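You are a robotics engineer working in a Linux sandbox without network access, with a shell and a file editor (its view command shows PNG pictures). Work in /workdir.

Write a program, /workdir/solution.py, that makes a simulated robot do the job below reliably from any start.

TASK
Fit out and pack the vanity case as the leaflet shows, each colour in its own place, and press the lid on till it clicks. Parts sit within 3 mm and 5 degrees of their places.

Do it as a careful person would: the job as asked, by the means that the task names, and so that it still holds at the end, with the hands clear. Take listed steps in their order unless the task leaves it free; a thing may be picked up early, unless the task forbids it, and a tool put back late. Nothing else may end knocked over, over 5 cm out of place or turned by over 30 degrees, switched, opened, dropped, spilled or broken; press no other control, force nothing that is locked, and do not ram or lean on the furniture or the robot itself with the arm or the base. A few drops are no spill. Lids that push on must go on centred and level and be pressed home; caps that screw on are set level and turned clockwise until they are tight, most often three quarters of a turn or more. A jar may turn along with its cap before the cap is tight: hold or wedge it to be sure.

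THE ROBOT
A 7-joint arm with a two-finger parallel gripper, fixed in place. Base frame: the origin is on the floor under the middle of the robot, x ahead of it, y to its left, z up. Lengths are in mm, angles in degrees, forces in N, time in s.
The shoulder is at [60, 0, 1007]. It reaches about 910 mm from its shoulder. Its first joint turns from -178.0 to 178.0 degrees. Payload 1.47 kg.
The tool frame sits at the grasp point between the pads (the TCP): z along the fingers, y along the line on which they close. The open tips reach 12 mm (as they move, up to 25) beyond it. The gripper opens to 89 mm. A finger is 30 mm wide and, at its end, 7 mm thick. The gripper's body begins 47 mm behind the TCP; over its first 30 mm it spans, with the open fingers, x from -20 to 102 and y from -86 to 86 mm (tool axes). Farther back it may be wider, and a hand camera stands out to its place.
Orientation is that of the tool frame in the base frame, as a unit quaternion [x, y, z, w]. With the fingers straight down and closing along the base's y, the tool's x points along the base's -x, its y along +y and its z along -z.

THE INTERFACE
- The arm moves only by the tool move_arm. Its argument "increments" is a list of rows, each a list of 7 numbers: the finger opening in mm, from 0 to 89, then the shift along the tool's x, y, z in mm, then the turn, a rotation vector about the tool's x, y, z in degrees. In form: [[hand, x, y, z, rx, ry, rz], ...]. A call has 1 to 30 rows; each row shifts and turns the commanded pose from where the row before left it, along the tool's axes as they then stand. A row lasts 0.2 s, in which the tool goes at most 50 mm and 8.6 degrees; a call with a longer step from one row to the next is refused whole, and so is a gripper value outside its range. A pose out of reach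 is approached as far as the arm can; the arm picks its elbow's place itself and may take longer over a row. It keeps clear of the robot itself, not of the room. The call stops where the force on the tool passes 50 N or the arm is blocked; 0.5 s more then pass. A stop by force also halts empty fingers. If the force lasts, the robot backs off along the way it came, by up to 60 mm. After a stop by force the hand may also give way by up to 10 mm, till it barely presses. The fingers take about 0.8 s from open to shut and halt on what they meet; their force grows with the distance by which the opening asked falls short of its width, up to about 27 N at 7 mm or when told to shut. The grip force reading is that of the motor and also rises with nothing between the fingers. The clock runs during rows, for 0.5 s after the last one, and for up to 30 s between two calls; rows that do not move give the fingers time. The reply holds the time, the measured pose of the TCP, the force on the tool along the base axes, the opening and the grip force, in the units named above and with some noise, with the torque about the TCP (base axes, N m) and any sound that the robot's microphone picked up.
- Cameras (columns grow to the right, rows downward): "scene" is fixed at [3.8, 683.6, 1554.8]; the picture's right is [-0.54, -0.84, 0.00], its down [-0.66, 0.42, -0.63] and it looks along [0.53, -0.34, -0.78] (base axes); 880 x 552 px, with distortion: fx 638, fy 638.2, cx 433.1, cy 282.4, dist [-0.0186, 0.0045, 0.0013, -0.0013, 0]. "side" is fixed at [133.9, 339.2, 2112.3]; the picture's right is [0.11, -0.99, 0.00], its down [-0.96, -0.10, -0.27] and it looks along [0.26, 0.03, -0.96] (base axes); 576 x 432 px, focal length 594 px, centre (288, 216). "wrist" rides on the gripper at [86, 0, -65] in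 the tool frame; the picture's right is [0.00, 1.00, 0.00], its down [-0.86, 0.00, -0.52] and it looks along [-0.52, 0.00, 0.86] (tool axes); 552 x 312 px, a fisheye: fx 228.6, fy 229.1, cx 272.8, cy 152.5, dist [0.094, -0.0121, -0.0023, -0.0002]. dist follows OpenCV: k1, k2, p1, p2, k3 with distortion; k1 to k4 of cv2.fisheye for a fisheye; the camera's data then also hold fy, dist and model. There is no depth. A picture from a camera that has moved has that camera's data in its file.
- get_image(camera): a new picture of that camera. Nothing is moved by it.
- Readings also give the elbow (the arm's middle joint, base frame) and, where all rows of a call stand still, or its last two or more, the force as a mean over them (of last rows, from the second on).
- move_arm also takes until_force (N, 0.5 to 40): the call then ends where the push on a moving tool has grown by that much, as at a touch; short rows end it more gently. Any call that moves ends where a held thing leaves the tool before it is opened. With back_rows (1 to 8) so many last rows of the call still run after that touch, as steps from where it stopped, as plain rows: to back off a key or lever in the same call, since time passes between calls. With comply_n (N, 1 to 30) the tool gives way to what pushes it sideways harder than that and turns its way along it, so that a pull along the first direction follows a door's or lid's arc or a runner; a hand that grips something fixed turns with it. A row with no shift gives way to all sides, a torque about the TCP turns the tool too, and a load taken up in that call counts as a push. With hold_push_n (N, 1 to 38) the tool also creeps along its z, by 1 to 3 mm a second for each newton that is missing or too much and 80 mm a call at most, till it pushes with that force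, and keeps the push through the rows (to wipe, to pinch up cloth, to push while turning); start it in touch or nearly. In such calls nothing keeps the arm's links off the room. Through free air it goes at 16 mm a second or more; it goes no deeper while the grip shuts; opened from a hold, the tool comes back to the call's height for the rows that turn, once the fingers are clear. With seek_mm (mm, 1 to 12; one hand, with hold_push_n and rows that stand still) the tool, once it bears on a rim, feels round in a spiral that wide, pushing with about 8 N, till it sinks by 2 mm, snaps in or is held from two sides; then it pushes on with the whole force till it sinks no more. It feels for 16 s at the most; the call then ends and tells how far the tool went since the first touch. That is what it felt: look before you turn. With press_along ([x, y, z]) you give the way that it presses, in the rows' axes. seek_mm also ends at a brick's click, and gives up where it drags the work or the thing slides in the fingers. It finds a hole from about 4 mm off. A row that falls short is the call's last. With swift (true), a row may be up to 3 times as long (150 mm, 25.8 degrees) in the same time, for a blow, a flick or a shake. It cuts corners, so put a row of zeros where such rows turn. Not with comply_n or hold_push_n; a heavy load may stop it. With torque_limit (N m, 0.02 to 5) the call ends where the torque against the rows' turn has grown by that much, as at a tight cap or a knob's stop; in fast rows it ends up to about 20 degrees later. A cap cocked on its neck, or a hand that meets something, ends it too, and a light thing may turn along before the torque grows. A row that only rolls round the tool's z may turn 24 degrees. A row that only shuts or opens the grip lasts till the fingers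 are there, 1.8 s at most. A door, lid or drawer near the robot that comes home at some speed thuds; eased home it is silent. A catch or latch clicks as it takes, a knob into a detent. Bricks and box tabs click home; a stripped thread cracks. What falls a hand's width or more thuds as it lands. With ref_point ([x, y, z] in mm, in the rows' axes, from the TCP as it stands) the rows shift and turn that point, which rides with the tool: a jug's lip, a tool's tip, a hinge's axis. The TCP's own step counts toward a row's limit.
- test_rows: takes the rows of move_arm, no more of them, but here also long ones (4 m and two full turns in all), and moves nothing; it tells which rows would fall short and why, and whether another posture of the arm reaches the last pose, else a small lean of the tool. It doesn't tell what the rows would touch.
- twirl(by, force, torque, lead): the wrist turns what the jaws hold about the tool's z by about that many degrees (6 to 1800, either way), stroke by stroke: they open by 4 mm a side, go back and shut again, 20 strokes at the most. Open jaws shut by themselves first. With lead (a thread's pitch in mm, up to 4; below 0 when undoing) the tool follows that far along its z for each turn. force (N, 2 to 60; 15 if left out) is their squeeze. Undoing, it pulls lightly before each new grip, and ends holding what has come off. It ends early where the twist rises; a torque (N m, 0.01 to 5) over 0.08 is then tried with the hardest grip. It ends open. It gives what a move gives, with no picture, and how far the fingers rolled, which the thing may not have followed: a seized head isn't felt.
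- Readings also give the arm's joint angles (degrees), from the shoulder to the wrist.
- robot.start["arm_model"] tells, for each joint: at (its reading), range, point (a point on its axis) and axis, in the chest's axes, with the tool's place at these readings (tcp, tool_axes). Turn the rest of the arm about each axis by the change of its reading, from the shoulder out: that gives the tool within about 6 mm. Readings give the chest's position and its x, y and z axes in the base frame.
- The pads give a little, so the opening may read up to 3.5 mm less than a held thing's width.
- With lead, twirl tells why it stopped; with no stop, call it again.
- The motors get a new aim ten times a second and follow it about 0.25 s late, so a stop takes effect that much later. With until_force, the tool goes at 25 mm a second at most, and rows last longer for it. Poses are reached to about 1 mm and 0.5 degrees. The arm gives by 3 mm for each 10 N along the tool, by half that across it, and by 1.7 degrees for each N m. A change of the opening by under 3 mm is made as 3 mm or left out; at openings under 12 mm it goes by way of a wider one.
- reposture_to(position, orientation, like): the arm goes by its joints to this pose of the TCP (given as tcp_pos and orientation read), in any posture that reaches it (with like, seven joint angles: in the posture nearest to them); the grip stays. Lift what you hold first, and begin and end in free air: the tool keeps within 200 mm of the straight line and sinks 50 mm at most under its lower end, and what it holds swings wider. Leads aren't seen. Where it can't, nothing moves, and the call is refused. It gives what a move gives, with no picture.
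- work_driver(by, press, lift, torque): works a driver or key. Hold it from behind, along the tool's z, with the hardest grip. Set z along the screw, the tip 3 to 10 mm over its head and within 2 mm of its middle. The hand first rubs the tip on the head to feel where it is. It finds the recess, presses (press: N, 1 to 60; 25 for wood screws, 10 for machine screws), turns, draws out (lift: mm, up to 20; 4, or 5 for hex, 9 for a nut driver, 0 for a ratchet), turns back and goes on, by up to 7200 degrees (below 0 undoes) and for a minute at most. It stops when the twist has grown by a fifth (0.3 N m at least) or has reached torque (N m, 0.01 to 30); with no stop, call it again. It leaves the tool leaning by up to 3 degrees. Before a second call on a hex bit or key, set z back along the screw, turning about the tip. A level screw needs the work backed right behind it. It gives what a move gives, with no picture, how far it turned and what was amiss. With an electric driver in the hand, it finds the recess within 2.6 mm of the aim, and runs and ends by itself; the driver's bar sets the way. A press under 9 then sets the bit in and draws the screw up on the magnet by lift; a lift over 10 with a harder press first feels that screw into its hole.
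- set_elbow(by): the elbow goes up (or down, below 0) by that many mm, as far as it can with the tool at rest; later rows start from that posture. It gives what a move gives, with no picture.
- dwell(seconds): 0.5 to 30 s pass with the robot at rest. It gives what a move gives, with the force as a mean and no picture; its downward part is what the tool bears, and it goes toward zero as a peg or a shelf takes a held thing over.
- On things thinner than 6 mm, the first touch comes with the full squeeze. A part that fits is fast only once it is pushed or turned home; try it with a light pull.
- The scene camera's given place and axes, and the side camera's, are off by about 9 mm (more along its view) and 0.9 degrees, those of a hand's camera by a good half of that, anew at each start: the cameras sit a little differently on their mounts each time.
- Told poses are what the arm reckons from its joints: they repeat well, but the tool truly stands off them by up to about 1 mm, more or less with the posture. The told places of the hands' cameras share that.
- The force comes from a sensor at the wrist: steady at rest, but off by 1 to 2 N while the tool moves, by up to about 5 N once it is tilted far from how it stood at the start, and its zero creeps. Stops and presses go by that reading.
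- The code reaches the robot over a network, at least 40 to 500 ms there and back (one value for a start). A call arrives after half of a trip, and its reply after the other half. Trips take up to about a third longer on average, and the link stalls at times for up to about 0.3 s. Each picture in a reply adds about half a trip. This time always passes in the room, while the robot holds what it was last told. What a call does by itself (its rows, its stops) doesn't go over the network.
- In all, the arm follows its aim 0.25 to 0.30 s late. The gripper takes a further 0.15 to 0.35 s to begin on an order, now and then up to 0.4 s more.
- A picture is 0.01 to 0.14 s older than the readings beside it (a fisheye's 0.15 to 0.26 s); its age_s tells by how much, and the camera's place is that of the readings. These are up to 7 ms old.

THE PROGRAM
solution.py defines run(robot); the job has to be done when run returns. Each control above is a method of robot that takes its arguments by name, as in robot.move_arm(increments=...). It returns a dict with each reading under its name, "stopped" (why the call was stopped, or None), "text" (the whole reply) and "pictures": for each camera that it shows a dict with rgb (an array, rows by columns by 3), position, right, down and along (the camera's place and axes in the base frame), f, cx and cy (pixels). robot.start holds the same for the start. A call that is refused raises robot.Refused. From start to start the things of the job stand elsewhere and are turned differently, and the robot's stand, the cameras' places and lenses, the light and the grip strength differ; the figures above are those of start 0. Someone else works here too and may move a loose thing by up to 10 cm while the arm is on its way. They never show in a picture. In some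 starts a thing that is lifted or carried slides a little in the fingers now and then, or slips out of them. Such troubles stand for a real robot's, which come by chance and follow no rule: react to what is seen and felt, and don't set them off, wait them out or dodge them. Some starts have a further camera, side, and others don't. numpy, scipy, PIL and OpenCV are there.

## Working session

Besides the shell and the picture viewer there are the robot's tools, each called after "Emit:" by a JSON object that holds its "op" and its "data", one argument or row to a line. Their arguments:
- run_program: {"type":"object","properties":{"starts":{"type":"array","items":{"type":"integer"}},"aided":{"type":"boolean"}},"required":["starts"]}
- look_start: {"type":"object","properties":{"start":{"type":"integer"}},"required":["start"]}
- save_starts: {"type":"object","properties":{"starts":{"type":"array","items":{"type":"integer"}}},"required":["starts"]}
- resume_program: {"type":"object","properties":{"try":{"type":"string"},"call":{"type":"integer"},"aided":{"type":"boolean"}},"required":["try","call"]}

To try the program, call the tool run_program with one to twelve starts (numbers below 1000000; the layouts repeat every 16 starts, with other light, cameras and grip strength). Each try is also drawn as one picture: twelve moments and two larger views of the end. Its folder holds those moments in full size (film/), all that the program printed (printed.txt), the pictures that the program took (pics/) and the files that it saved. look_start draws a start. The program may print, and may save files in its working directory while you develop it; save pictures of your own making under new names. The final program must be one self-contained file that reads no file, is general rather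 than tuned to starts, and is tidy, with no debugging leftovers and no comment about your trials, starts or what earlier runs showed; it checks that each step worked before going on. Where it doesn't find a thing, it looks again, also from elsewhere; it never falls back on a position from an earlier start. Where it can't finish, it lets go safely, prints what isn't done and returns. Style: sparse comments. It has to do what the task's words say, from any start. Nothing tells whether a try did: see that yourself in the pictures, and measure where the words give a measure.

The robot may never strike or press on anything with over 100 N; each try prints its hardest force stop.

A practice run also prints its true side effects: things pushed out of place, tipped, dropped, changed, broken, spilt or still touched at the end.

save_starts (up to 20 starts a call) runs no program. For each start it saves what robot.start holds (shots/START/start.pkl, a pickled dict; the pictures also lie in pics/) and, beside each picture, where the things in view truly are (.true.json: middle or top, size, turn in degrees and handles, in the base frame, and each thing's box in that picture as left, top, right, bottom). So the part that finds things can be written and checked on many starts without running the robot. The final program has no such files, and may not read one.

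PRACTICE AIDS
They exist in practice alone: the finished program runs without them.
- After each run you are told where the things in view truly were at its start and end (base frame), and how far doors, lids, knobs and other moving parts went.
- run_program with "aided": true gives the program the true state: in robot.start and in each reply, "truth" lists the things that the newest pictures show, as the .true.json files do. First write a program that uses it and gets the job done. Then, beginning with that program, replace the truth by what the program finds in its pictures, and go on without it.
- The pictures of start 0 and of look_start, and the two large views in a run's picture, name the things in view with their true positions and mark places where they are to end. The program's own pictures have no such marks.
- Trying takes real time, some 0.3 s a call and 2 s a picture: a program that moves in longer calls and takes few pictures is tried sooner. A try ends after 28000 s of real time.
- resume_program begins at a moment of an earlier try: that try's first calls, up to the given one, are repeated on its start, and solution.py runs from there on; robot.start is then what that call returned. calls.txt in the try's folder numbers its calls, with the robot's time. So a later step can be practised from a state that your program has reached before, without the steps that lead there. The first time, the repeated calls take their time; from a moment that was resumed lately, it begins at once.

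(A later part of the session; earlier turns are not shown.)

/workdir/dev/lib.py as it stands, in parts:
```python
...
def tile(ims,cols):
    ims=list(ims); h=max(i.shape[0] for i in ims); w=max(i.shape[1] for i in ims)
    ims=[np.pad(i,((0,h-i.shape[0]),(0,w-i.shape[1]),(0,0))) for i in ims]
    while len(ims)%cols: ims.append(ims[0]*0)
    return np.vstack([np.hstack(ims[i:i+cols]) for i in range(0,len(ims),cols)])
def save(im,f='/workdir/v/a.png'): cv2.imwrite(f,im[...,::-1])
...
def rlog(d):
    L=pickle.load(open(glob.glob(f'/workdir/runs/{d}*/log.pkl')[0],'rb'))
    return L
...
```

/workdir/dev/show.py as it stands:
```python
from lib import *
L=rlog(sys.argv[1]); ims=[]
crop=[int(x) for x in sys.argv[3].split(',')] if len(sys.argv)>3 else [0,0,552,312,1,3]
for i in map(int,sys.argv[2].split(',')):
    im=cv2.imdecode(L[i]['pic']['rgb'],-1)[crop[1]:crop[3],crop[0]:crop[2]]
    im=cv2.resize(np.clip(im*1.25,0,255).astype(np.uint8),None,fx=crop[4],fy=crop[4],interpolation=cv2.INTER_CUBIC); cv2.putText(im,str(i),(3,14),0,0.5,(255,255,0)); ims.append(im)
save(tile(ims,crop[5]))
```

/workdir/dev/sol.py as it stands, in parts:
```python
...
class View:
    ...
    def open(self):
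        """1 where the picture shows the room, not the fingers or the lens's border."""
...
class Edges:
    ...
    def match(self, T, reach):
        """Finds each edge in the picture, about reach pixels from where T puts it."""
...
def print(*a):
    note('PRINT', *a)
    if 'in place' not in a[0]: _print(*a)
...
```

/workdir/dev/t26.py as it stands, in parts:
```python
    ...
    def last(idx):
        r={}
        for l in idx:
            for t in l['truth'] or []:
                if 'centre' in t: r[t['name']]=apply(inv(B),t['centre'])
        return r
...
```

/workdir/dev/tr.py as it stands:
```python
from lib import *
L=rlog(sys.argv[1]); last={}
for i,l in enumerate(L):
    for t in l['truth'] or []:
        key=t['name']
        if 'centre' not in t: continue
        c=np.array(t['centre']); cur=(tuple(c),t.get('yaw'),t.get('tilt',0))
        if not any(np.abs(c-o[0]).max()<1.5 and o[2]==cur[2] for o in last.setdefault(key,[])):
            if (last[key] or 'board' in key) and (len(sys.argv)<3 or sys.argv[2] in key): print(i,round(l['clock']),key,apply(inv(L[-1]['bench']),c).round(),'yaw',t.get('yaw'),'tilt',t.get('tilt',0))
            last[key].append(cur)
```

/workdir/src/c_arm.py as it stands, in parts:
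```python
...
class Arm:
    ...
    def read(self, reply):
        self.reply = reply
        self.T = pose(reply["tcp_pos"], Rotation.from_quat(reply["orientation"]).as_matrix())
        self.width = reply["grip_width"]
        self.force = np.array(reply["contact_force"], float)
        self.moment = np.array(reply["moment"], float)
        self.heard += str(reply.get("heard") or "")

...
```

Emit:
{"op": "run_program", "data": {
  "starts": [74,75,76,77],
  "aided": true
}}

```text
start 74: the program ran to its end; ended at 2703 s after 1394 calls; force stops 0; side effects: vc purple broken; vc green was dropped, not set down; vc yellow was dropped, not set down; vc blue was dropped, not set down; picture: runs/027_start74/film.png
truly, at the start (base frame, mm): long divider middle [549.0, 266.0, 778.0], turned -45.0 degrees; short divider middle [465.0, 293.0, 778.0], turned -45.0 degrees; short divider middle [576.0, 182.0, 778.0], turned -45.0 degrees; red mini polish bottle middle [527.0, 514.0, 785.0], turned 31.0 degrees; purple mini polish bottle middle [383.0, 296.0, 785.0], turned -176.0 degrees; teal mini polish bottle middle [319.0, 510.0, 785.0], turned -45.0 degrees; green travel pot middle [371.0, 376.0, 782.0], turned -1.0 degrees; blue travel pot middle [478.0, 468.0, 782.0], turned 99.0 degrees; yellow travel pot middle [271.0, 391.0, 782.0], turned -64.0 degrees; lift-out tray middle [432.0, 613.0, 775.0], turned -138.0 degrees; black square lipstick middle [681.0, 163.0, 768.0], turned 127.0 degrees; orange square lipstick middle [717.0, -50.0, 768.0], turned -66.0 degrees; silver square lipstick middle [548.0, 64.0, 750.0], turned 133.0 degrees; bronzer compact middle [670.0, 36.0, 766.0], turned -132.0 degrees; vanity case lid middle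 [829.0, 190.0, 793.0], turned -45.0 degrees
truly, at the end (base frame, mm): long divider middle [633.0, 350.0, 783.0], turned -45.0 degrees; short divider middle [608.0, 375.0, 783.0], turned 45.0 degrees; short divider middle [658.0, 325.0, 783.0], turned 45.0 degrees; red mini polish bottle middle [559.0, 551.0, 771.0], turned -26.0 degrees; purple mini polish bottle middle [-2281.0, 4442.0, -59997.0], turned 150.0 degrees; teal mini polish bottle middle [707.0, 325.0, 790.0], turned 121.0 degrees; green travel pot middle [560.0, 374.0, 787.0], turned -53.0 degrees; blue travel pot middle [605.0, 313.0, 783.0], turned -142.0 degrees; yellow travel pot middle [659.0, 274.0, 787.0], turned -8.0 degrees; lift-out tray middle [633.0, 350.0, 837.0], turned -45.0 degrees; black square lipstick middle [626.0, 419.0, 834.0], turned -44.0 degrees; orange square lipstick middle [592.0, 387.0, 834.0], turned -46.0 degrees; silver square lipstick middle [562.0, 355.0, 834.0], turned -44.0 degrees; bronzer compact middle [672.0, 312.0, 832.0], turned -122.0 degrees; vanity case lid middle [633.0, 350.0, 863.0], turned -45.0 degrees; vanity case middle [633.0, 350.0, 793.0], turned -45.0 degrees
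red bottle: test drop
red bottle: there is no way to grip it
red bottle: there is no way to grip it
red bottle: there is no way to grip it
red bottle: there is no way to grip it
tray: there is no way to grip it
red bottle: there is no way to grip it
red bottle: there is no way to grip it
tray: there is no way to grip it
red bottle: there is no way to grip it
red bottle: there is no way to grip it
red bottle: there is no way to grip it
red bottle: there is no way to grip it
tray: there is no way to grip it
TESTFAIL red bottle
purple bottle: test drop
purple bottle: the purple bottle was not found
purple bottle: the purple bottle was not found
purple bottle: the purple bottle was not found
purple bottle: the purple bottle was not found
purple bottle: the purple bottle was not found
purple bottle: the purple bottle was not found
purple bottle: the purple bottle was not found
purple bottle: the purple bottle was not found
purple bottle: the purple bottle was not found
purple bottle: the purple bottle was not found
TESTFAIL purple bottle
teal bottle: test drop
green pot: test drop
green pot: the fingers did not close on it as planned
blue pot: test drop
blue pot: there is no way to grip it
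blue pot: there is no way to grip it
blue pot: there is no way to grip it
blue pot: there is no way to grip it
blue pot: there is no way to grip it
blue pot: there is no way to grip it
blue pot: there is no way to grip it
blue pot: there is no way to grip it
blue pot: there is no way to grip it
blue pot: there is no way to grip it
TESTFAIL blue pot
yellow pot: test drop
red bottle: there is no way to grip it
TESTFAIL red bottle
purple bottle: the purple bottle was not found
TESTFAIL purple bottle
blue pot: there is no way to grip it
TESTFAIL blue pot
tray: test drop
silver lipstick: test drop
orange lipstick: test drop
black lipstick: test drop
compact: test drop
lid: test drop
The case is packed and its lid has clicked home.

start 75: the program ran to its end; ended at 2008 s after 1016 calls; force stops 0; side effects: none; picture: runs/027_start75/film.png
truly, at the start (base frame, mm): long divider middle [513.0, 301.0, 778.0], turned -45.0 degrees; short divider middle [430.0, 328.0, 778.0], turned -45.0 degrees; short divider middle [540.0, 218.0, 778.0], turned -45.0 degrees; red mini polish bottle middle [415.0, 245.0, 785.0], turned -31.0 degrees; purple mini polish bottle middle [370.0, 487.0, 785.0], turned 120.0 degrees; teal mini polish bottle middle [228.0, 484.0, 785.0], turned 168.0 degrees; green travel pot middle [277.0, 529.0, 782.0], turned -14.0 degrees; blue travel pot middle [392.0, 305.0, 782.0], turned 169.0 degrees; yellow travel pot middle [316.0, 419.0, 782.0], turned -96.0 degrees; lift-out tray middle [438.0, 582.0, 775.0], turned -45.0 degrees; black square lipstick middle [690.0, -28.0, 768.0], turned -49.0 degrees; orange square lipstick middle [467.0, 216.0, 768.0], turned 51.0 degrees; silver square lipstick middle [518.0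, 111.0, 750.0], turned 134.0 degrees; bronzer compact middle [656.0, 136.0, 766.0], turned -4.0 degrees; vanity case lid middle [852.0, 177.0, 793.0], turned 128.0 degrees; vanity case work board middle [556.0, 344.0, 755.0], turned -45.0 degrees
truly, at the end (base frame, mm): long divider middle [597.0, 386.0, 783.0], turned -45.0 degrees; short divider middle [573.0, 411.0, 783.0], turned 45.0 degrees; short divider middle [622.0, 361.0, 783.0], turned 45.0 degrees; red mini polish bottle middle [572.0, 460.0, 790.0], turned -87.0 degrees; purple mini polish bottle middle [622.0, 410.0, 790.0], turned 69.0 degrees; teal mini polish bottle middle [673.0, 361.0, 790.0], turned -49.0 degrees; green travel pot middle [524.0, 411.0, 787.0], turned -32.0 degrees; blue travel pot middle [573.0, 362.0, 787.0], turned -166.0 degrees; yellow travel pot middle [622.0, 312.0, 787.0], turned -90.0 degrees; lift-out tray middle [597.0, 386.0, 837.0], turned -45.0 degrees; black square lipstick middle [590.0, 452.0, 834.0], turned -45.0 degrees; orange square lipstick middle [559.0, 422.0, 834.0], turned -46.0 degrees; silver square lipstick middle [527.0, 392.0, 834.0], turned -45.0 degrees; bronzer compact middle [636.0, 346.0, 832.0], turned -165.0 degrees; vanity case lid middle [598.0, 386.0, 863.0], turned 135.0 degrees; vanity case middle [598.0, 386.0, 793.0], turned -45.0 degrees
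red bottle: it has moved
red bottle: test drop
purple bottle: test drop
teal bottle: test drop
green pot: test drop
green pot: it has moved
blue pot: test drop
yellow pot: test drop
tray: test drop
silver lipstick: test drop
orange lipstick: test drop
black lipstick: test drop
compact: test drop
compact: the fingers did not close on it as planned
compact: the fingers did not close on it as planned
compact: the fingers did not close on it as planned
compact: the fingers did not close on it as planned
compact: the fingers did not close on it as planned
lid: test drop
The case is packed and its lid has clicked home.

start 76: the program ran to its end; ended at 3169 s after 1420 calls; force stops 0; side effects: none; picture: runs/027_start76/film.png
truly, at the start (base frame, mm): long divider middle [584.0, 230.0, 778.0], turned -45.0 degrees; short divider middle [501.0, 257.0, 778.0], turned -45.0 degrees; short divider middle [611.0, 147.0, 778.0], turned -45.0 degrees; red mini polish bottle middle [463.0, 206.0, 785.0], turned 116.0 degrees; purple mini polish bottle middle [471.0, 393.0, 785.0], turned -85.0 degrees; teal mini polish bottle middle [359.0, 458.0, 785.0], turned 6.0 degrees; green travel pot middle [399.0, 404.0, 782.0], turned 55.0 degrees; blue travel pot middle [301.0, 421.0, 782.0], turned -45.0 degrees; yellow travel pot middle [357.0, 313.0, 782.0], turned -90.0 degrees; lift-out tray middle [494.0, 534.0, 775.0], turned -50.0 degrees; black square lipstick middle [618.0, 51.0, 768.0], turned 165.0 degrees; orange square lipstick middle [853.0, -15.0, 768.0], turned -19.0 degrees; silver square lipstick middle [706.0, 14.0, 768.0], turned 87.0 degrees; bronzer compact middle [531.0, 106.0, 760.0], turned 119.0 degrees; vanity case lid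 middle [865.0, 155.0, 793.0], turned -45.0 degrees
truly, at the end (base frame, mm): long divider middle [669.0, 315.0, 783.0], turned -45.0 degrees; short divider middle [644.0, 339.0, 783.0], turned 45.0 degrees; short divider middle [693.0, 290.0, 783.0], turned 45.0 degrees; red mini polish bottle middle [645.0, 389.0, 790.0], turned -151.0 degrees; purple mini polish bottle middle [568.0, 425.0, 771.0], turned -176.0 degrees; teal mini polish bottle middle [742.0, 289.0, 790.0], turned 129.0 degrees; green travel pot middle [596.0, 339.0, 787.0], turned -18.0 degrees; blue travel pot middle [645.0, 289.0, 787.0], turned -57.0 degrees; yellow travel pot middle [695.0, 241.0, 787.0], turned 152.0 degrees; lift-out tray middle [670.0, 315.0, 837.0], turned -45.0 degrees; black square lipstick middle [660.0, 395.0, 834.0], turned -48.0 degrees; orange square lipstick middle [633.0, 351.0, 834.0], turned -45.0 degrees; silver square lipstick middle [602.0, 318.0, 834.0], turned -45.0 degrees; bronzer compact middle [710.0, 275.0, 832.0], turned 86.0 degrees; vanity case lid middle [854.0, 322.0, 816.0], turned -50.0 degrees
red bottle: test drop
red bottle: there is no way to grip it
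purple bottle: the fingers did not close on it as planned
purple bottle: test drop
purple bottle: there is no way to grip it
tray: there is no way to grip it
purple bottle: there is no way to grip it
tray: there is no way to grip it
purple bottle: there is no way to grip it
tray: there is no way to grip it
purple bottle: there is no way to grip it
purple bottle: there is no way to grip it
purple bottle: there is no way to grip it
purple bottle: there is no way to grip it
purple bottle: there is no way to grip it
purple bottle: there is no way to grip it
TESTFAIL purple bottle
teal bottle: test drop
teal bottle: there is no way to grip it
green pot: test drop
blue pot: test drop
yellow pot: test drop
purple bottle: there is no way to grip it
TESTFAIL purple bottle
tray: test drop
silver lipstick: test drop
orange lipstick: test drop
black lipstick: test drop
compact: test drop
lid: test drop
lid: the lid was not found
lid: the lid was not found
lid: the lid was not found
lid: the lid was not found
lid: the lid was not found
lid: the lid was not found
lid: the lid was not found
lid: the lid was not found
lid: the lid was not found
lid: the lid was not found
TESTFAIL lid
The case is packed and its lid has clicked home.

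start 77: the program ran to its end; ended at 3839 s after 1855 calls; force stops 0; side effects: none; picture: runs/027_start77/film.png
truly, at the start (base frame, mm): long divider middle [407.0, 195.0, 778.0], turned -45.0 degrees; short divider middle [324.0, 222.0, 778.0], turned -45.0 degrees; short divider middle [434.0, 112.0, 778.0], turned -45.0 degrees; red mini polish bottle middle [201.0, 280.0, 785.0], turned 137.0 degrees; purple mini polish bottle middle [291.0, 355.0, 785.0], turned -11.0 degrees; teal mini polish bottle middle [190.0, 359.0, 785.0], turned -54.0 degrees; green travel pot middle [267.0, 191.0, 782.0], turned -128.0 degrees; blue travel pot middle [60.0, 431.0, 759.0], turned -125.0 degrees; yellow travel pot middle [246.0, 392.0, 782.0], turned 44.0 degrees; lift-out tray middle [332.0, 476.0, 775.0], turned -45.0 degrees; black square lipstick middle [424.0, 14.0, 766.0], turned 62.0 degrees; orange square lipstick middle [337.0, 136.0, 768.0], turned -139.0 degrees; silver square lipstick middle [581.0, 109.0, 768.0], turned 35.0 degrees; bronzer compact middle [615.0, -74.0, 766.0], turned 88.0 degrees; vanity case lid middle [743.0, 5.0, 792.0], turned 133.0 degrees; vanity case middle [492.0, 280.0, 793.0], turned -45.0 degrees
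truly, at the end (base frame, mm): long divider middle [493.0, 280.0, 783.0], turned -45.0 degrees; short divider middle [468.0, 305.0, 783.0], turned 45.0 degrees; short divider middle [518.0, 255.0, 783.0], turned 45.0 degrees; red mini polish bottle middle [467.0, 357.0, 790.0], turned 135.0 degrees; purple mini polish bottle middle [518.0, 331.0, 790.0], turned -97.0 degrees; teal mini polish bottle middle [568.0, 255.0, 790.0], turned -66.0 degrees; green travel pot middle [426.0, 315.0, 787.0], turned 87.0 degrees; blue travel pot middle [476.0, 266.0, 787.0], turned -37.0 degrees; yellow travel pot middle [519.0, 292.0, 797.0], turned -123.0 degrees; lift-out tray middle [495.0, 283.0, 839.0], turned -45.0 degrees; black square lipstick middle [485.0, 341.0, 842.0], turned -45.0 degrees; orange square lipstick middle [452.0, 313.0, 833.0], turned -45.0 degrees; silver square lipstick middle [436.0, 280.0, 826.0], turned -45.0 degrees; bronzer compact middle [535.0, 243.0, 835.0], turned -61.0 degrees; vanity case lid middle [500.0, 289.0, 865.0], turned 135.0 degrees; vanity case middle [493.0, 280.0, 793.0], turned -45.0 degrees
red bottle: test drop
purple bottle: test drop
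teal bottle: test drop
green pot: test drop
green pot: the arm stopped: stopped in row 6: the held thing left the tool; the commanded pose is now the measured one
blue pot: test drop
yellow pot: test drop
yellow pot: there is no way to grip it
yellow pot: there is no way to grip it
yellow pot: there is no way to grip it
yellow pot: there is no way to grip it
yellow pot: there is no way to grip it
yellow pot: there is no way to grip it
yellow pot: there is no way to grip it
yellow pot: there is no way to grip it
yellow pot: there is no way to grip it
yellow pot: there is no way to grip it
TESTFAIL yellow pot
purple bottle: there is no way to grip it
purple bottle: there is no way to grip it
purple bottle: there is no way to grip it
purple bottle: there is no way to grip it
purple bottle: there is no way to grip it
purple bottle: there is no way to grip it
purple bottle: there is no way to grip it
purple bottle: there is no way to grip it
purple bottle: there is no way to grip it
TESTFAIL purple bottle
yellow pot: there is no way to grip it
TESTFAIL yellow pot
tray: it has moved
tray: the arm stopped: stopped in row 16: the held thing left the tool; the commanded pose is now the measured one
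tray: the tray was not found
silver lipstick: test drop
orange lipstick: test drop
black lipstick: test drop
compact: test drop
compact: the fingers did not close on it as planned
TESTFAIL compact
black lipstick: the fingers did not close on it as planned
black lipstick: the fingers did not close on it as planned
black lipstick: there is no way to grip it
black lipstick: there is no way to grip it
black lipstick: there is no way to grip it
black lipstick: there is no way to grip it
black lipstick: there is no way to grip it
black lipstick: there is no way to grip it
black lipstick: there is no way to grip it
TESTFAIL black lipstick
lid: test drop
lid: it has moved
lid: the arm stopped: stopped in row 9: the force on the tool changed by as much as was asked; the commanded pose now lies on the row's line, as far along as the tool got
lid: it has moved
TESTFAIL lid
The case is packed and its lid has clicked home.
```

```bash
cd /workdir/runs; for d in 01[3-9]* 02[0-7]*; do [ -f $d/notes.txt ] && python3 - $d <<'EOF'
import sys,re
d=sys.argv[1]; lines=open(d+'/notes.txt').read().split('\n'); last=None; ntake=0; ev=[]
for l in lines:
    m=re.match(r' *([\d.]+) p(\d+) +take (.*?) ([\d.]+) \[',l)
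    if m: last=(float(m[1]),m[3]); ntake+=1
    if 'REPLY' in l and 'left the tool' in l:
        t=float(l.split()[0]); ev.append(f"{last[1]} +{t-last[0]:.1f}s row{re.search(r'row (\d+)',l)[1]} z{l.split('[')[1].split(']')[0].split()[2]}")
    if 'slipped out' in l or 'slid in' in l: ev.append('('+l.split('PRINT')[1][:30]+')')
print(d,ntake,ev)
EOF
done
```

```text
013_start32 0 []
013_start37 0 []
013_start38 0 []
014_start49 15 ['( long divider: it has slid in )', 'teal bottle +6.0s row9 z915.7']
014_start50 18 []
014_start53 17 []
015_start48 4 ['right short divider +2.5s row7 z878.5']
015_start51 18 ['red bottle +2.7s row7 z897.6']
015_start52 21 []
015_start54 3 ['right short divider +5.8s row11 z897.9']
015_start55 17 []
015_start56 20 []
015_start57 18 ['( long divider: it has slid in )']
015_start58 18 []
016_start64 7 []
016_start66 8 []
016_start70 9 ['right short divider +5.5s row7 z899.8', 'black lipstick +7.3s row11 z962.9']
017_start64 6 []
017_start66 9 []
017_start70 6 []
018_start66 14 ['( left short divider: it has sl)', '( left short divider: it has sl)']
018_start71 10 []
018_start72 11 ['( long divider: it has slid in )', '( left short divider: it has sl)', 'left short divider +38.1s row9 z815.9']
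018_start73 6 []
019_start71 0 []
021_start111 24 ['compact +6.5s row6 z914.', 'compact +6.7s row9 z913.8']
022_start111 1 []
023_start111 1 []
024_start111 1 []
025_start66 1 []
025_start71 2 []
025_start72 13 ['long divider +0.0s row7 z833.7', 'long divider +5.1s row21 z898.2', '( long divider: it has slid in )', '( left short divider: it has sl)']
025_start73 15 ['( long divider: it has slid in )', '( left short divider: it has sl)', '( left short divider: it has sl)', '( right short divider: it has s)', '( right short divider: it has s)', '( right short divider: it has s)']
026_start111 5 []
027_start74 30 []
027_start75 40 []
027_start76 38 []
027_start77 57 ['green pot +5.6s row6 z912.9', 'tray +3.2s row16 z902.1']Traceback (most recent call last):
  File "<stdin>", line 7, in <module>
TypeError: 'NoneType' object is not subscriptable
```

```bash
cd /workdir/dev; export OMP_NUM_THREADS=1; grep -n "pot" ../runs/027_start74/notes.txt | grep -v "no way\|locate blue" | cut -c1-190 | head -50; python3 tr.py 027_start74 pot; python3 tr.py 027_start74 bottle;  python3 tr.py 027_start74 tray
```

```text
6:  44.6 p10  locate green pot [1.11 0.31 0.08] err [ 0.4 -0.2  0.4] yaw 136 tilt 0
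8:  44.6 p10  locate yellow pot [1.29 0.92 0.05] err [-0.3 -0.3 -0.3] yaw 27 tilt 0
421:1420.3 p282 recheck green pot 1.08 0.57 88 0.42 err [0.1 0.1 0.4] yaw 136 tilt 0
422:1428.2 p282 take green pot 39.60 [-0.17 -0.17  0.8 ] [ 0.2  0.  -0.8] [ -2.  28.  55. 123. -32.  44.  87.]
424:1437.3 p283 TESTDROP green pot 0.19
426:1440.8 p283 PRINT green pot: test drop
429:1460.3 p285 locate green pot [1.27 1.27 1.27] err [-0.8  0.1 -3. ] yaw -2 tilt 88
432:1468.1 p286 recheck green pot 1.39 0.73 132 0.84 err [-0.9 -0.6 -3. ] yaw -1 tilt 88
433:1476.4 p286 take green pot 39.60 [-0.41  0.04  0.74] [-0.2 -0.1 -0.6] [ 46.  33.  -2. 106.  40.  62.  44.]
435:1478.2 p287 PRINT green pot: the fingers did not close on it as planned
436:1491.4 p289 locate green pot [1.32] err [ 0.8 -0.  -0.6] yaw -2 tilt 88
439:1497.5 p290 recheck green pot 1.33 0.70 142 0.56 err [ 1.1 -0.1 -0.6] yaw -1 tilt 88
440:1505.2 p290 take green pot 39.60 [ 0.08  0.31 -0.14] [-0.4 -0.2 -0.4] [ 44.  32.   0. 107.  38.  61.  46.]
445:1542.1 p294 locate green pot [1.09 1.06 1.05] err [ 2.7 -1.2  0.4] yaw 51 tilt 0
447:1548.6 p295 recheck green pot 0.94 0.49 90 0.54 err [ 2.2 -1.   0.4] yaw 51 tilt 0
448:1556.8 p295 take green pot 39.90 [ 0.37 -0.02  0.1 ] [ 0.3 -0.3 -0.7] [ 52.  23.   1. 113.  -7.  48.  63.]
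455:1592.6 p299 inspect green pot 0.60 1.20 95 [-0.02  0.76  0.04] [0.76 0.  ] err [ 1.1 -0.3 -0.4] yaw 53 tilt 0
456:1592.6 p299 PRINT green pot: in place
458:1598.7 p300 recheck blue pot 1.21 0.59 88 0.19 err [ 0.6  0.1 -0.2] yaw 52 tilt 0
459:1606.1 p300 take blue pot 39.90 [-0.55 -0.24 -0.78] [ 0.3 -0.4 -0.2] [46. 40.  2. 86. -1. 54. 78.]
461:1618.8 p301 TESTDROP blue pot 0.74
463:1621.8 p301 PRINT blue pot: test drop
654:1734.9 p321 TESTFAIL blue pot
656:1746.3 p322 recheck yellow pot 1.18 0.53 93 0.39 err [ 0.1 -0.3 -0.3] yaw 27 tilt 0
657:1754.2 p322 take yellow pot 39.60 [0.74 0.04 0.15] [ 0.1 -0.6 -0.7] [ 34.  10.  26. 134.  -5.  36.  71.]
659:1764.3 p323 TESTDROP yellow pot 0.34
661:1767.4 p323 PRINT yellow pot: test drop
662:1779.0 p325 locate yellow pot [1.57 1.56 1.53] err [1.  0.5 0.7] yaw 83 tilt 0
664:1786.7 p326 recheck yellow pot 1.14 0.60 109 0.52 err [1.3 0.9 0.7] yaw 83 tilt 0
665:1793.8 p326 take yellow pot 38.90 [-0.61  0.34 -0.19] [ 0.2 -0.2 -0.6] [ 24.  26.  26. 109. -17.  60.  -5.]
672:1830.5 p330 inspect yellow pot 0.59 1.25 96 [ 1.57 -0.59 -0.01] [1.68 0.  ] err [ 1.4 -0.2 -0.4] yaw 98 tilt 0
673:1830.5 p330 PRINT yellow pot: in place
685:1851.1 p337 audit green pot 1.04 0.99 [ 0.45 -0.11  0.03]
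686:1851.1 p337 audit blue pot 0.55 45.90 [ 1.27 -3.22 -0.  ]
688:1857.6 p339 inspect blue pot 0.15 0.38 232 [ 1.56 -2.41 -0.01] [2.87 0.  ] err [-2.5  8.4  3.6] yaw -83 tilt 88
689:1857.6 p339 audit yellow pot 1.16 1.04 [ 0.65 -0.1   0.01]
733:1968.0 p364 TESTFAIL blue pot
284 1451 green travel pot [-285. -155.   20.] yaw -114.0 tilt 88
288 1489 green travel pot [-285. -159.   20.] yaw -114.0 tilt 88
292 1518 green travel pot [-220. -139.  205.] yaw -56.0 tilt 2
293 1540 green travel pot [-219. -139.   24.] yaw -56.0 tilt 0
297 1567 green travel pot [-70. -35. 204.] yaw -52.0 tilt 6
298 1590 green travel pot [-70. -35.  29.] yaw -53.0 tilt 0
302 1630 blue travel pot [  5. -47.  25.] yaw -142.0 tilt 88
324 1776 yellow travel pot [-167. -163.   24.] yaw -34.0 tilt 0
327 1794 yellow travel pot [-166. -161.   24.] yaw -34.0 tilt 0
328 1805 yellow travel pot [ 70. -33. 205.] yaw -8.0 tilt 3
329 1828 yellow travel pot [ 71. -36.  29.] yaw -8.0 tilt 0
24 260 red mini polish bottle [-191.   39.   27.] yaw 31.0 tilt 1
25 282 red mini polish bottle [-196.   89.   13.] yaw -26.0 tilt 103
52 456 purple mini polish bottle [-140. -217.   27.] yaw -176.0 tilt 1
53 477 purple mini polish bottle [ -4955.    831. -60755.] yaw 150.0 tilt 83
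264 1224 teal mini polish bottle [-336. -110.   27.] yaw -45.0 tilt 2
265 1247 teal mini polish bottle [-290. -144.   13.] yaw -95.0 tilt 103
269 1287 teal mini polish bottle [-306. -140.  197.] yaw -143.0 tilt 99
270 1308 teal mini polish bottle [-307. -140.   13.] yaw -147.0 tilt 103
274 1342 teal mini polish bottle [-300. -139.  212.] yaw 90.0 tilt 1
275 1364 teal mini polish bottle [-300. -140.   27.] yaw 91.0 tilt 0
279 1390 teal mini polish bottle [ 70.  37. 209.] yaw 121.0 tilt 6
280 1412 teal mini polish bottle [69. 35. 32.] yaw 121.0 tilt 0
369 2016 lift-out tray [-308.   37.   17.] yaw -133.0 tilt 0
373 2045 lift-out tray [ -0. -52. 116.] yaw -45.0 tilt 0
374 2062 lift-out tray [ 0. -1. 79.] yaw -45.0 tilt 0
430 2617 lift-out tray [-2. -1. 79.] yaw -45.0 tilt 0
```

```bash
cd /workdir/dev; export OMP_NUM_THREADS=1; grep -n -A42 "PRINT red bottle: test drop" ../runs/027_start74/notes.txt | cut -c1-170; grep -A30 "PRINT purple bottle: test drop" ../runs/027_start76/notes.txt | cut -c1-170; python3 show.py 027_start74 25,26; cp ../v/a.png ../v/b.png
```

```text
61: 271.6 p24  PRINT red bottle: test drop
62- 274.5 p24  REPLY None None 13.90 [546.2 489.3 913.2] True
63- 284.6 p26  locate red bottle [1.32 1.31 1.31] err [0.8 0.3 0.6] yaw -162 tilt 103
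64- 284.6 p26  plan inf None
65- 284.6 p26  plan inf None
66- 284.6 p26  plan 17.02 (2 3.27 11.75 50 41)
67- 284.6 p26  plan 17.51 (2 3.76 11.75 39 41)
68- 284.6 p26  plan inf None
69- 284.6 p26  plan inf None
70- 284.6 p26  plan inf None
71- 284.6 p26  plan inf None
72- 284.6 p26  plan 19.55 (2 5.79 11.75 39 41)
73- 284.6 p26  plan inf None
74- 284.6 p26  plan inf None
75- 284.6 p26  plan inf None
76- 284.6 p26  plan inf None
77- 284.6 p26  plan inf None
78- 284.6 p26  plan inf None
79- 284.6 p26  plan inf None
80- 284.6 p26  plan 17.49 (2 3.74 11.75 44 41)
81- 284.6 p26  plan inf None
82- 284.6 p26  PRINT red bottle: there is no way to grip it
83- 284.6 p26  push inf None
84- 284.6 p26  push inf None
85- 301.5 p28  locate red bottle [1.28] err [ 1.  -0.   0.9] yaw -162 tilt 103
86- 301.5 p28  plan inf None
87- 301.5 p28  plan inf None
88- 301.5 p28  plan 17.02 (2 3.27 11.75 50 41)
89- 301.5 p28  plan 17.51 (2 3.76 11.75 39 41)
90- 301.5 p28  plan inf None
91- 301.5 p28  plan inf None
92- 301.5 p28  plan inf None
93- 301.5 p28  plan inf None
94- 301.5 p28  plan 19.54 (2 5.79 11.75 39 41)
95- 301.5 p28  plan inf None
96- 301.5 p28  plan inf None
97- 301.5 p28  plan inf None
98- 301.5 p28  plan inf None
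99- 301.5 p28  plan inf None
100- 301.5 p28  plan inf None
101- 301.5 p28  plan inf None
102- 301.5 p28  plan 17.49 (2 3.74 11.75 44 41)
103- 301.5 p28  plan inf None
 647.3 p61  PRINT purple bottle: test drop
 661.4 p63  locate purple bottle [1.11 1.08 1.08] err [-0.2  1.1  0.2] yaw -2 tilt 103
 661.4 p63  plan inf None
 661.4 p63  plan 16.42 (2 3.15 11.27 50 41)
 661.4 p63  plan inf None
 661.4 p63  plan inf None
 661.4 p63  plan inf None
 661.4 p63  plan inf None
 661.4 p63  plan 15.34 (2 6.41 6.93 50 41)
 661.4 p63  plan 16.44 (2 3.17 11.27 50 41)
 661.4 p63  plan inf None
 661.4 p63  plan 19.05 (2 7.97 9.08 39 41)
 661.4 p63  plan inf None
 661.4 p63  plan inf None
 661.4 p63  plan inf None
 661.4 p63  plan inf None
 661.4 p63  plan inf None
 661.4 p63  plan inf None
 661.4 p63  plan 15.34 (2 6.41 6.93 50 41)
 661.4 p63  plan inf None
 661.4 p63  PRINT purple bottle: there is no way to grip it
 661.4 p63  push inf None
 661.4 p63  push inf None
 678.0 p65  locate tray [1.47] err [-0.1  0.3  1.6] yaw 0 tilt 0
 678.0 p65  plan inf None
 678.0 p65  PRINT tray: there is no way to grip it
 684.0 p67  locate purple bottle [1.09 1.09 1.08] err [0.2 0.9 1.4] yaw -28 tilt 103
 684.0 p67  plan inf None
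 684.0 p67  plan 16.42 (2 3.15 11.27 50 41)
 684.0 p67  plan inf None
 684.0 p67  plan inf None
```

View /workdir/v/b.png

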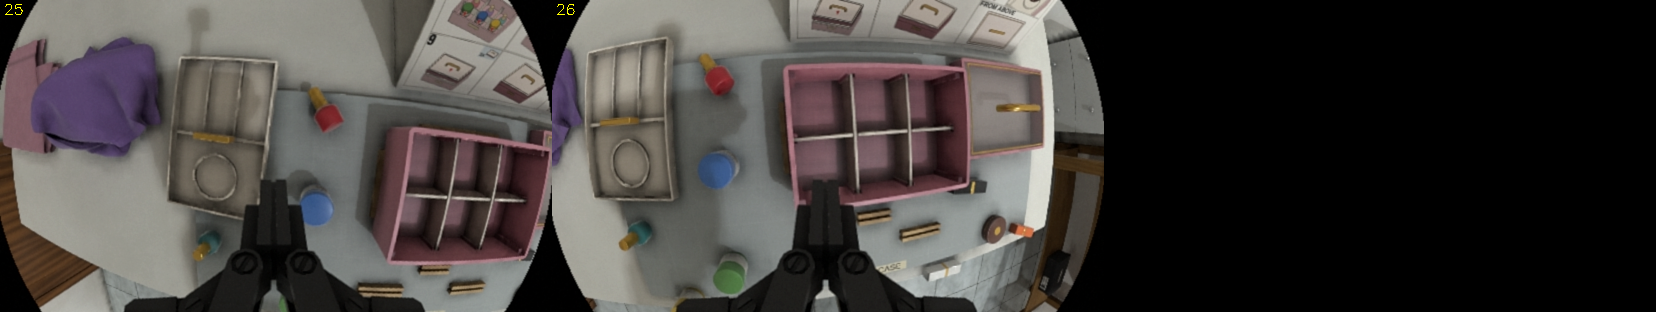

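```bash
cd /workdir/dev; export OMP_NUM_THREADS=1; grep -A8 "PRINT lid: test drop" ../runs/027_start76/notes.txt | cut -c1-170; python3 tr.py 027_start76 lid; grep -A60 "PRINT compact: test drop" ../runs/027_start75/notes.txt | cut -c1-170 | head -48;  python3 tr.py 027_start75 compact;
```

```text
2054.5 p225 PRINT lid: test drop
2069.1 p227 locate lid [0.61 0.61 0.55] err [-29.6  69.1 -24.2] yaw 91 tilt 43
2082.1 p230 locate lid [0.4  0.4  0.38] err [ 2.1 20.8 -7.8] yaw -180 tilt 43
2109.9 p237 locate lid [0.51 0.48 0.43] err [-128.9 -131.3   34.1] yaw -175 tilt 43
2151.7 p246 locate lid [0.49 0.48 0.35] err [-138.8 -130.1   39.5] yaw -172 tilt 43
2151.7 p246 PRINT lid: the lid was not found
2176.8 p248 locate lid [0.6  0.44 0.4 ] err [-29.5  66.  -10.1] yaw 90 tilt 43
2188.7 p251 locate lid [0.43 0.41 0.36] err [  1.8  20.8 -10.3] yaw -180 tilt 43
2216.6 p258 locate lid [0.54 0.47 0.45] err [ 1.3 11.  -0.1] yaw -180 tilt 43
226 2066 vanity case lid [126. 135.  57.] yaw -50.0 tilt 43
1508.2 p169 PRINT compact: test drop
1519.4 p171 locate compact [1.12 1.12 1.1 ] err [-1.2  0.   2.9] yaw 36 tilt 180
1519.4 p171 plan inf None
1519.4 p171 plan 8.50 (0 5.38 3.11 74 65)
1519.4 p171 plan 11.34 (1 6.58 3.76 74 65)
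1519.4 p171 plan inf None
1519.4 p171 plan inf None
1519.4 p171 plan inf None
1519.4 p171 plan 8.50 (0 5.38 3.11 74 65)
1519.4 p171 plan 8.50 (0 5.38 3.11 74 65)
1519.4 p171 plan inf None
1519.4 p171 plan inf None
1519.4 p171 plan 8.50 (0 5.38 3.11 74 65)
1519.4 p171 plan inf None
1519.4 p171 plan inf None
1519.4 p171 plan 8.98 (1 4.21 3.76 74 65)
1519.4 p171 plan 8.50 (0 5.38 3.11 74 65)
1519.4 p171 plan 8.50 (0 5.38 3.11 74 65)
1519.4 p171 plan 21.20 (2.50 3.96 14.74 74 65)
1537.3 p172 recheck compact 0.99 0.46 129 3.11 err [ 1.8 -1.   2.8] yaw 39 tilt 180
1544.5 p172 take compact 55.70 [ 0.64 -0.14 -0.15] [-0.1 -0.8 -0.2] [ 7. 69.  7. 41. 24. 83. 60.]
1544.5 p173 in hand 0.51 0.74 0.40 157 [ 5.26 -0.   -0.98] [ 0.   -0.17 -0.  ] 55.70 err [-3.4  1.4  1.2] yaw 42 tilt 180
1546.2 p173 PRINT compact: the fingers did not close on it as planned
1559.0 p175 locate compact [1.06 1.06 1.06] err [-0.5  0.4  2.3] yaw 78 tilt 180
1559.0 p175 plan inf None
1559.0 p175 plan 8.49 (0 5.38 3.11 74 65)
1559.0 p175 plan 11.34 (1 6.58 3.76 74 65)
1559.0 p175 plan inf None
1559.0 p175 plan inf None
1559.0 p175 plan inf None
1559.0 p175 plan 8.49 (0 5.38 3.11 74 65)
1559.0 p175 plan 8.49 (0 5.38 3.11 74 65)
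1559.0 p175 plan inf None
1559.0 p175 plan inf None
1559.0 p175 plan 8.49 (0 5.38 3.11 74 65)
1559.0 p175 plan inf None
1559.0 p175 plan inf None
1559.0 p175 plan 8.97 (1 4.21 3.76 74 65)
1559.0 p175 plan 8.49 (0 5.38 3.11 74 65)
1559.0 p175 plan 8.49 (0 5.38 3.11 74 65)
1559.0 p175 plan 21.46 (2.50 4.22 14.74 68 65)
1575.8 p176 recheck compact 0.94 0.44 131 1.88 err [ 1.3 -0.1  2.3] yaw 80 tilt 180
1582.6 p176 take compact 55.70 [ 0.43 -0.21 -0.52] [-0.2 -0.8  0.1] [ 7. 68.  6. 44. 26. 82. 63.]
1582.6 p177 in hand 0.54 0.84 0.49 153 [ 5.96  0.02 -0.43] [-0.   -0.05  0.  ] 55.70 err [-3.6  1.   1.1] yaw 38 tilt 180
1584.3 p177 PRINT compact: the fingers did not close on it as planned
1597.1 p179 locate compact [1.07 1.07 1.06] err [ 0.1 -0.1  2.8] yaw 80 tilt 180
1597.1 p179 plan inf None
1597.1 p179 plan 8.49 (0 5.38 3.11 74 65)
170 1517 bronzer compact [169. -39.   7.] yaw 82.0 tilt 180
185 1661 bronzer compact [169. -41.   8.] yaw 82.0 tilt 180
189 1700 bronzer compact [169. -41.   8.] yaw 83.0 tilt 179
194 1753 bronzer compact [ 254. -153.  154.] yaw 175.0 tilt 87
195 1771 bronzer compact [ 254. -149.   27.] yaw 178.0 tilt 90
199 1799 bronzer compact [ 259. -160.  134.] yaw 150.0 tilt 2
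200 1820 bronzer compact [ 261. -160.    7.] yaw 150.0 tilt 0
204 1846 bronzer compact [ 55.   0. 133.] yaw -165.0 tilt 1
205 1864 bronzer compact [56.  0. 73.] yaw -165.0 tilt 0
219 2001 bronzer compact [56. -2. 73.] yaw -165.0 tilt 0
```

```bash
cd /workdir/dev; export OMP_NUM_THREADS=1; grep -A200 "PRINT compact: test drop" ../runs/027_start75/notes.txt | grep -v "plan " | cut -c1-150 | sed -n 12,50p; python3 - <<'EOF'
from lib import *
ims=[]
for run,ids in (('027_start75',(172,173,177)),('027_start76',(226,227,229))):
    L=rlog(run)
    for i in ids:
        im=np.clip(cv2.imdecode(L[i]['pic']['rgb'],-1)*1.25,0,255).astype(np.uint8); cv2.putText(im,str(i),(3,14),0,0.5,(255,255,0)); ims.append(im)
save(tile(ims,3))
EOF
```

```text
1597.1 p179 locate compact [1.07 1.07 1.06] err [ 0.1 -0.1  2.8] yaw 80 tilt 180
1614.4 p180 recheck compact 0.93 0.44 133 2.60 err [ 2.4 -1.2  2.8] yaw 83 tilt 180
1621.8 p180 take compact 55.20 [-0.57 -0.07 -0.2 ] [ 0.  -0.6  0.1] [ 7. 66.  5. 48. 28. 79. 64.]
1621.8 p181 in hand 0.54 0.86 0.52 152 [ 5.63  0.01 -0.59] [-0.01 -0.12  0.  ] 55.20 err [-2.9  0.5  2.4] yaw 35 tilt 180
1623.4 p181 PRINT compact: the fingers did not close on it as planned
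1636.4 p183 locate compact [1.1  1.09 1.09] err [-0.1 -0.4  2.8] yaw 83 tilt 180
1653.3 p184 recheck compact 0.95 0.46 132 2.86 err [ 2.6 -1.3  2.7] yaw 85 tilt 180
1660.7 p184 take compact 55.20 [-0.03  0.42 -0.39] [ 0.1 -0.8  0. ] [ 8. 65.  4. 49. 29. 79. 63.]
1660.7 p185 in hand 0.50 0.85 0.50 149 [ 6.05  0.03 -0.58] [-0.01 -0.14  0.  ] 55.20 err [-3.   1.6  1.4] yaw 36 tilt 180
1662.4 p185 PRINT compact: the fingers did not close on it as planned
1675.4 p187 locate compact [1.07 1.04 1.04] err [-0.   0.7  3.3] yaw 85 tilt 180
1692.5 p188 recheck compact 0.94 0.44 131 3.08 err [ 2.8 -0.3  3.3] yaw 88 tilt 180
1700.0 p188 take compact 55.70 [ 0.42 -0.28  0.61] [-0.3 -0.5  0.2] [ 8. 71.  4. 38. 28. 86. 62.]
1700.0 p189 in hand 0.50 0.82 0.48 154 [ 5.74  0.01 -0.92] [-0.   -0.29  0.  ] 55.70 err [-2.5  1.5  1.7] yaw 39 tilt 179
1701.6 p189 PRINT compact: the fingers did not close on it as planned
1714.5 p191 locate compact [1.07 1.07 1.05] err [-0.9  0.5  2.6] yaw 178 tilt 180
1731.5 p192 recheck compact 0.72 0.28 134 1.26 err [ 0.1 -0.1  2.6] yaw 180 tilt 180
1738.7 p192 take compact 55.90 [ 0.23 -0.25 -0.01] [ 0.  -0.7  0.3] [ 8. 66.  2. 47. 32. 81. 59.]
1738.7 p193 in hand 0.69 0.69 0.37 149 [ 1.92 -0.02  0.61] [0.02 0.13 0.  ] 55.90 err [-0.9  1.3  2. ] yaw 38 tilt 180
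1752.7 p194 in hand 0.64 0.64 0.29 149 [ 0.04 -0.07  2.98] [-0.05  1.74  0.02] 55.90 err [-0.4 -0.1 -2.3] yaw -81 tilt 87
1759.8 p194 feel 4 False 3.30 [ 0.64 -0.64 -0.3 ] [ 0.03  0.   -0.04]
1762.2 p194 feel -1 False -0.58 [ 0.78 -0.49  0.6 ] [ 0.04 -0.01 -0.05]
1773.7 p196 locate compact [1.16] err [-0.4 -0.9  0.5] yaw 92 tilt 90
1780.7 p197 recheck compact 1.19 0.73 66 2.09 err [-0.7  0.3  0.5] yaw 90 tilt 90
1787.9 p197 take compact 55.20 [0.43 0.19 0.14] [ 0.1 -0.7 -0.1] [ 40.  68. -28.  54. -19.  86. 121.]
1787.9 p198 in hand 1.26 1.26 0.72 79 [ 0.81 -0.   -0.11] [-0.   -0.05 -0.01] 55.20 err [-0.5  0.3  0.1] yaw -93 tilt 90
1799.1 p199 in hand 1.13 1.13 0.64 97 [-0.6  -0.   -0.36] [-0.05 -2.55  0.02] 55.20 err [0.3 0.1 1.1] yaw 135 tilt 2
1806.1 p199 feel 4 False 3.84 [ 0.78 -0.35 -0.4 ] [ 0.04  0.06 -0.04]
1809.1 p199 feel -1 True 1.76 [ 0.71 -0.28  0.3 ] [ 0.02  0.06 -0.02]
1822.6 p201 locate compact [1.23] err [-1.   0.4  1.9] yaw 135 tilt 0
1828.7 p202 recheck compact 1.51 0.65 129 0.50 err [-0.6  0.1  1.9] yaw 135 tilt 0
1836.1 p202 take compact 55.20 [-0.24 -0.63  0.02] [ 0.2 -0.7  0. ] [ 21.  41. -15.  90.  11.  50.  78.]
1836.1 p203 in hand 1.26 1.26 0.53 188 [ 0.68  0.07 -0.2 ] [-0.    0.09 -0.  ] 55.20 err [-1.   0.8  1.6] yaw 135 tilt 0
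1845.9 p204 in hand 1.31 1.31 0.57 186 [-0.26 -0.04  0.33] [ 0.02 -0.56  0.  ] 55.20 err [-1.3 -0.6  1.1] yaw 135 tilt 1
1845.9 p204 case 0.69 303 [ 1.28  2.06 -0.  ] -0.38
1854.5 p204 feel -1 False 1.00 [ 0.5  -0.64  2.1 ] [ 0.03  0.03 -0.03]
1866.4 p206 case 0.72 444 [ 1.19  1.95 -0.  ] -0.36
1866.4 p206 inspect compact 0.44 1.12 261 [ 0.59  0.66 -0.03] [0.78 1.7 ] err [-1.1  0.9  1.1] yaw 135 tilt 0
1866.4 p206 PRINT compact: in place
```

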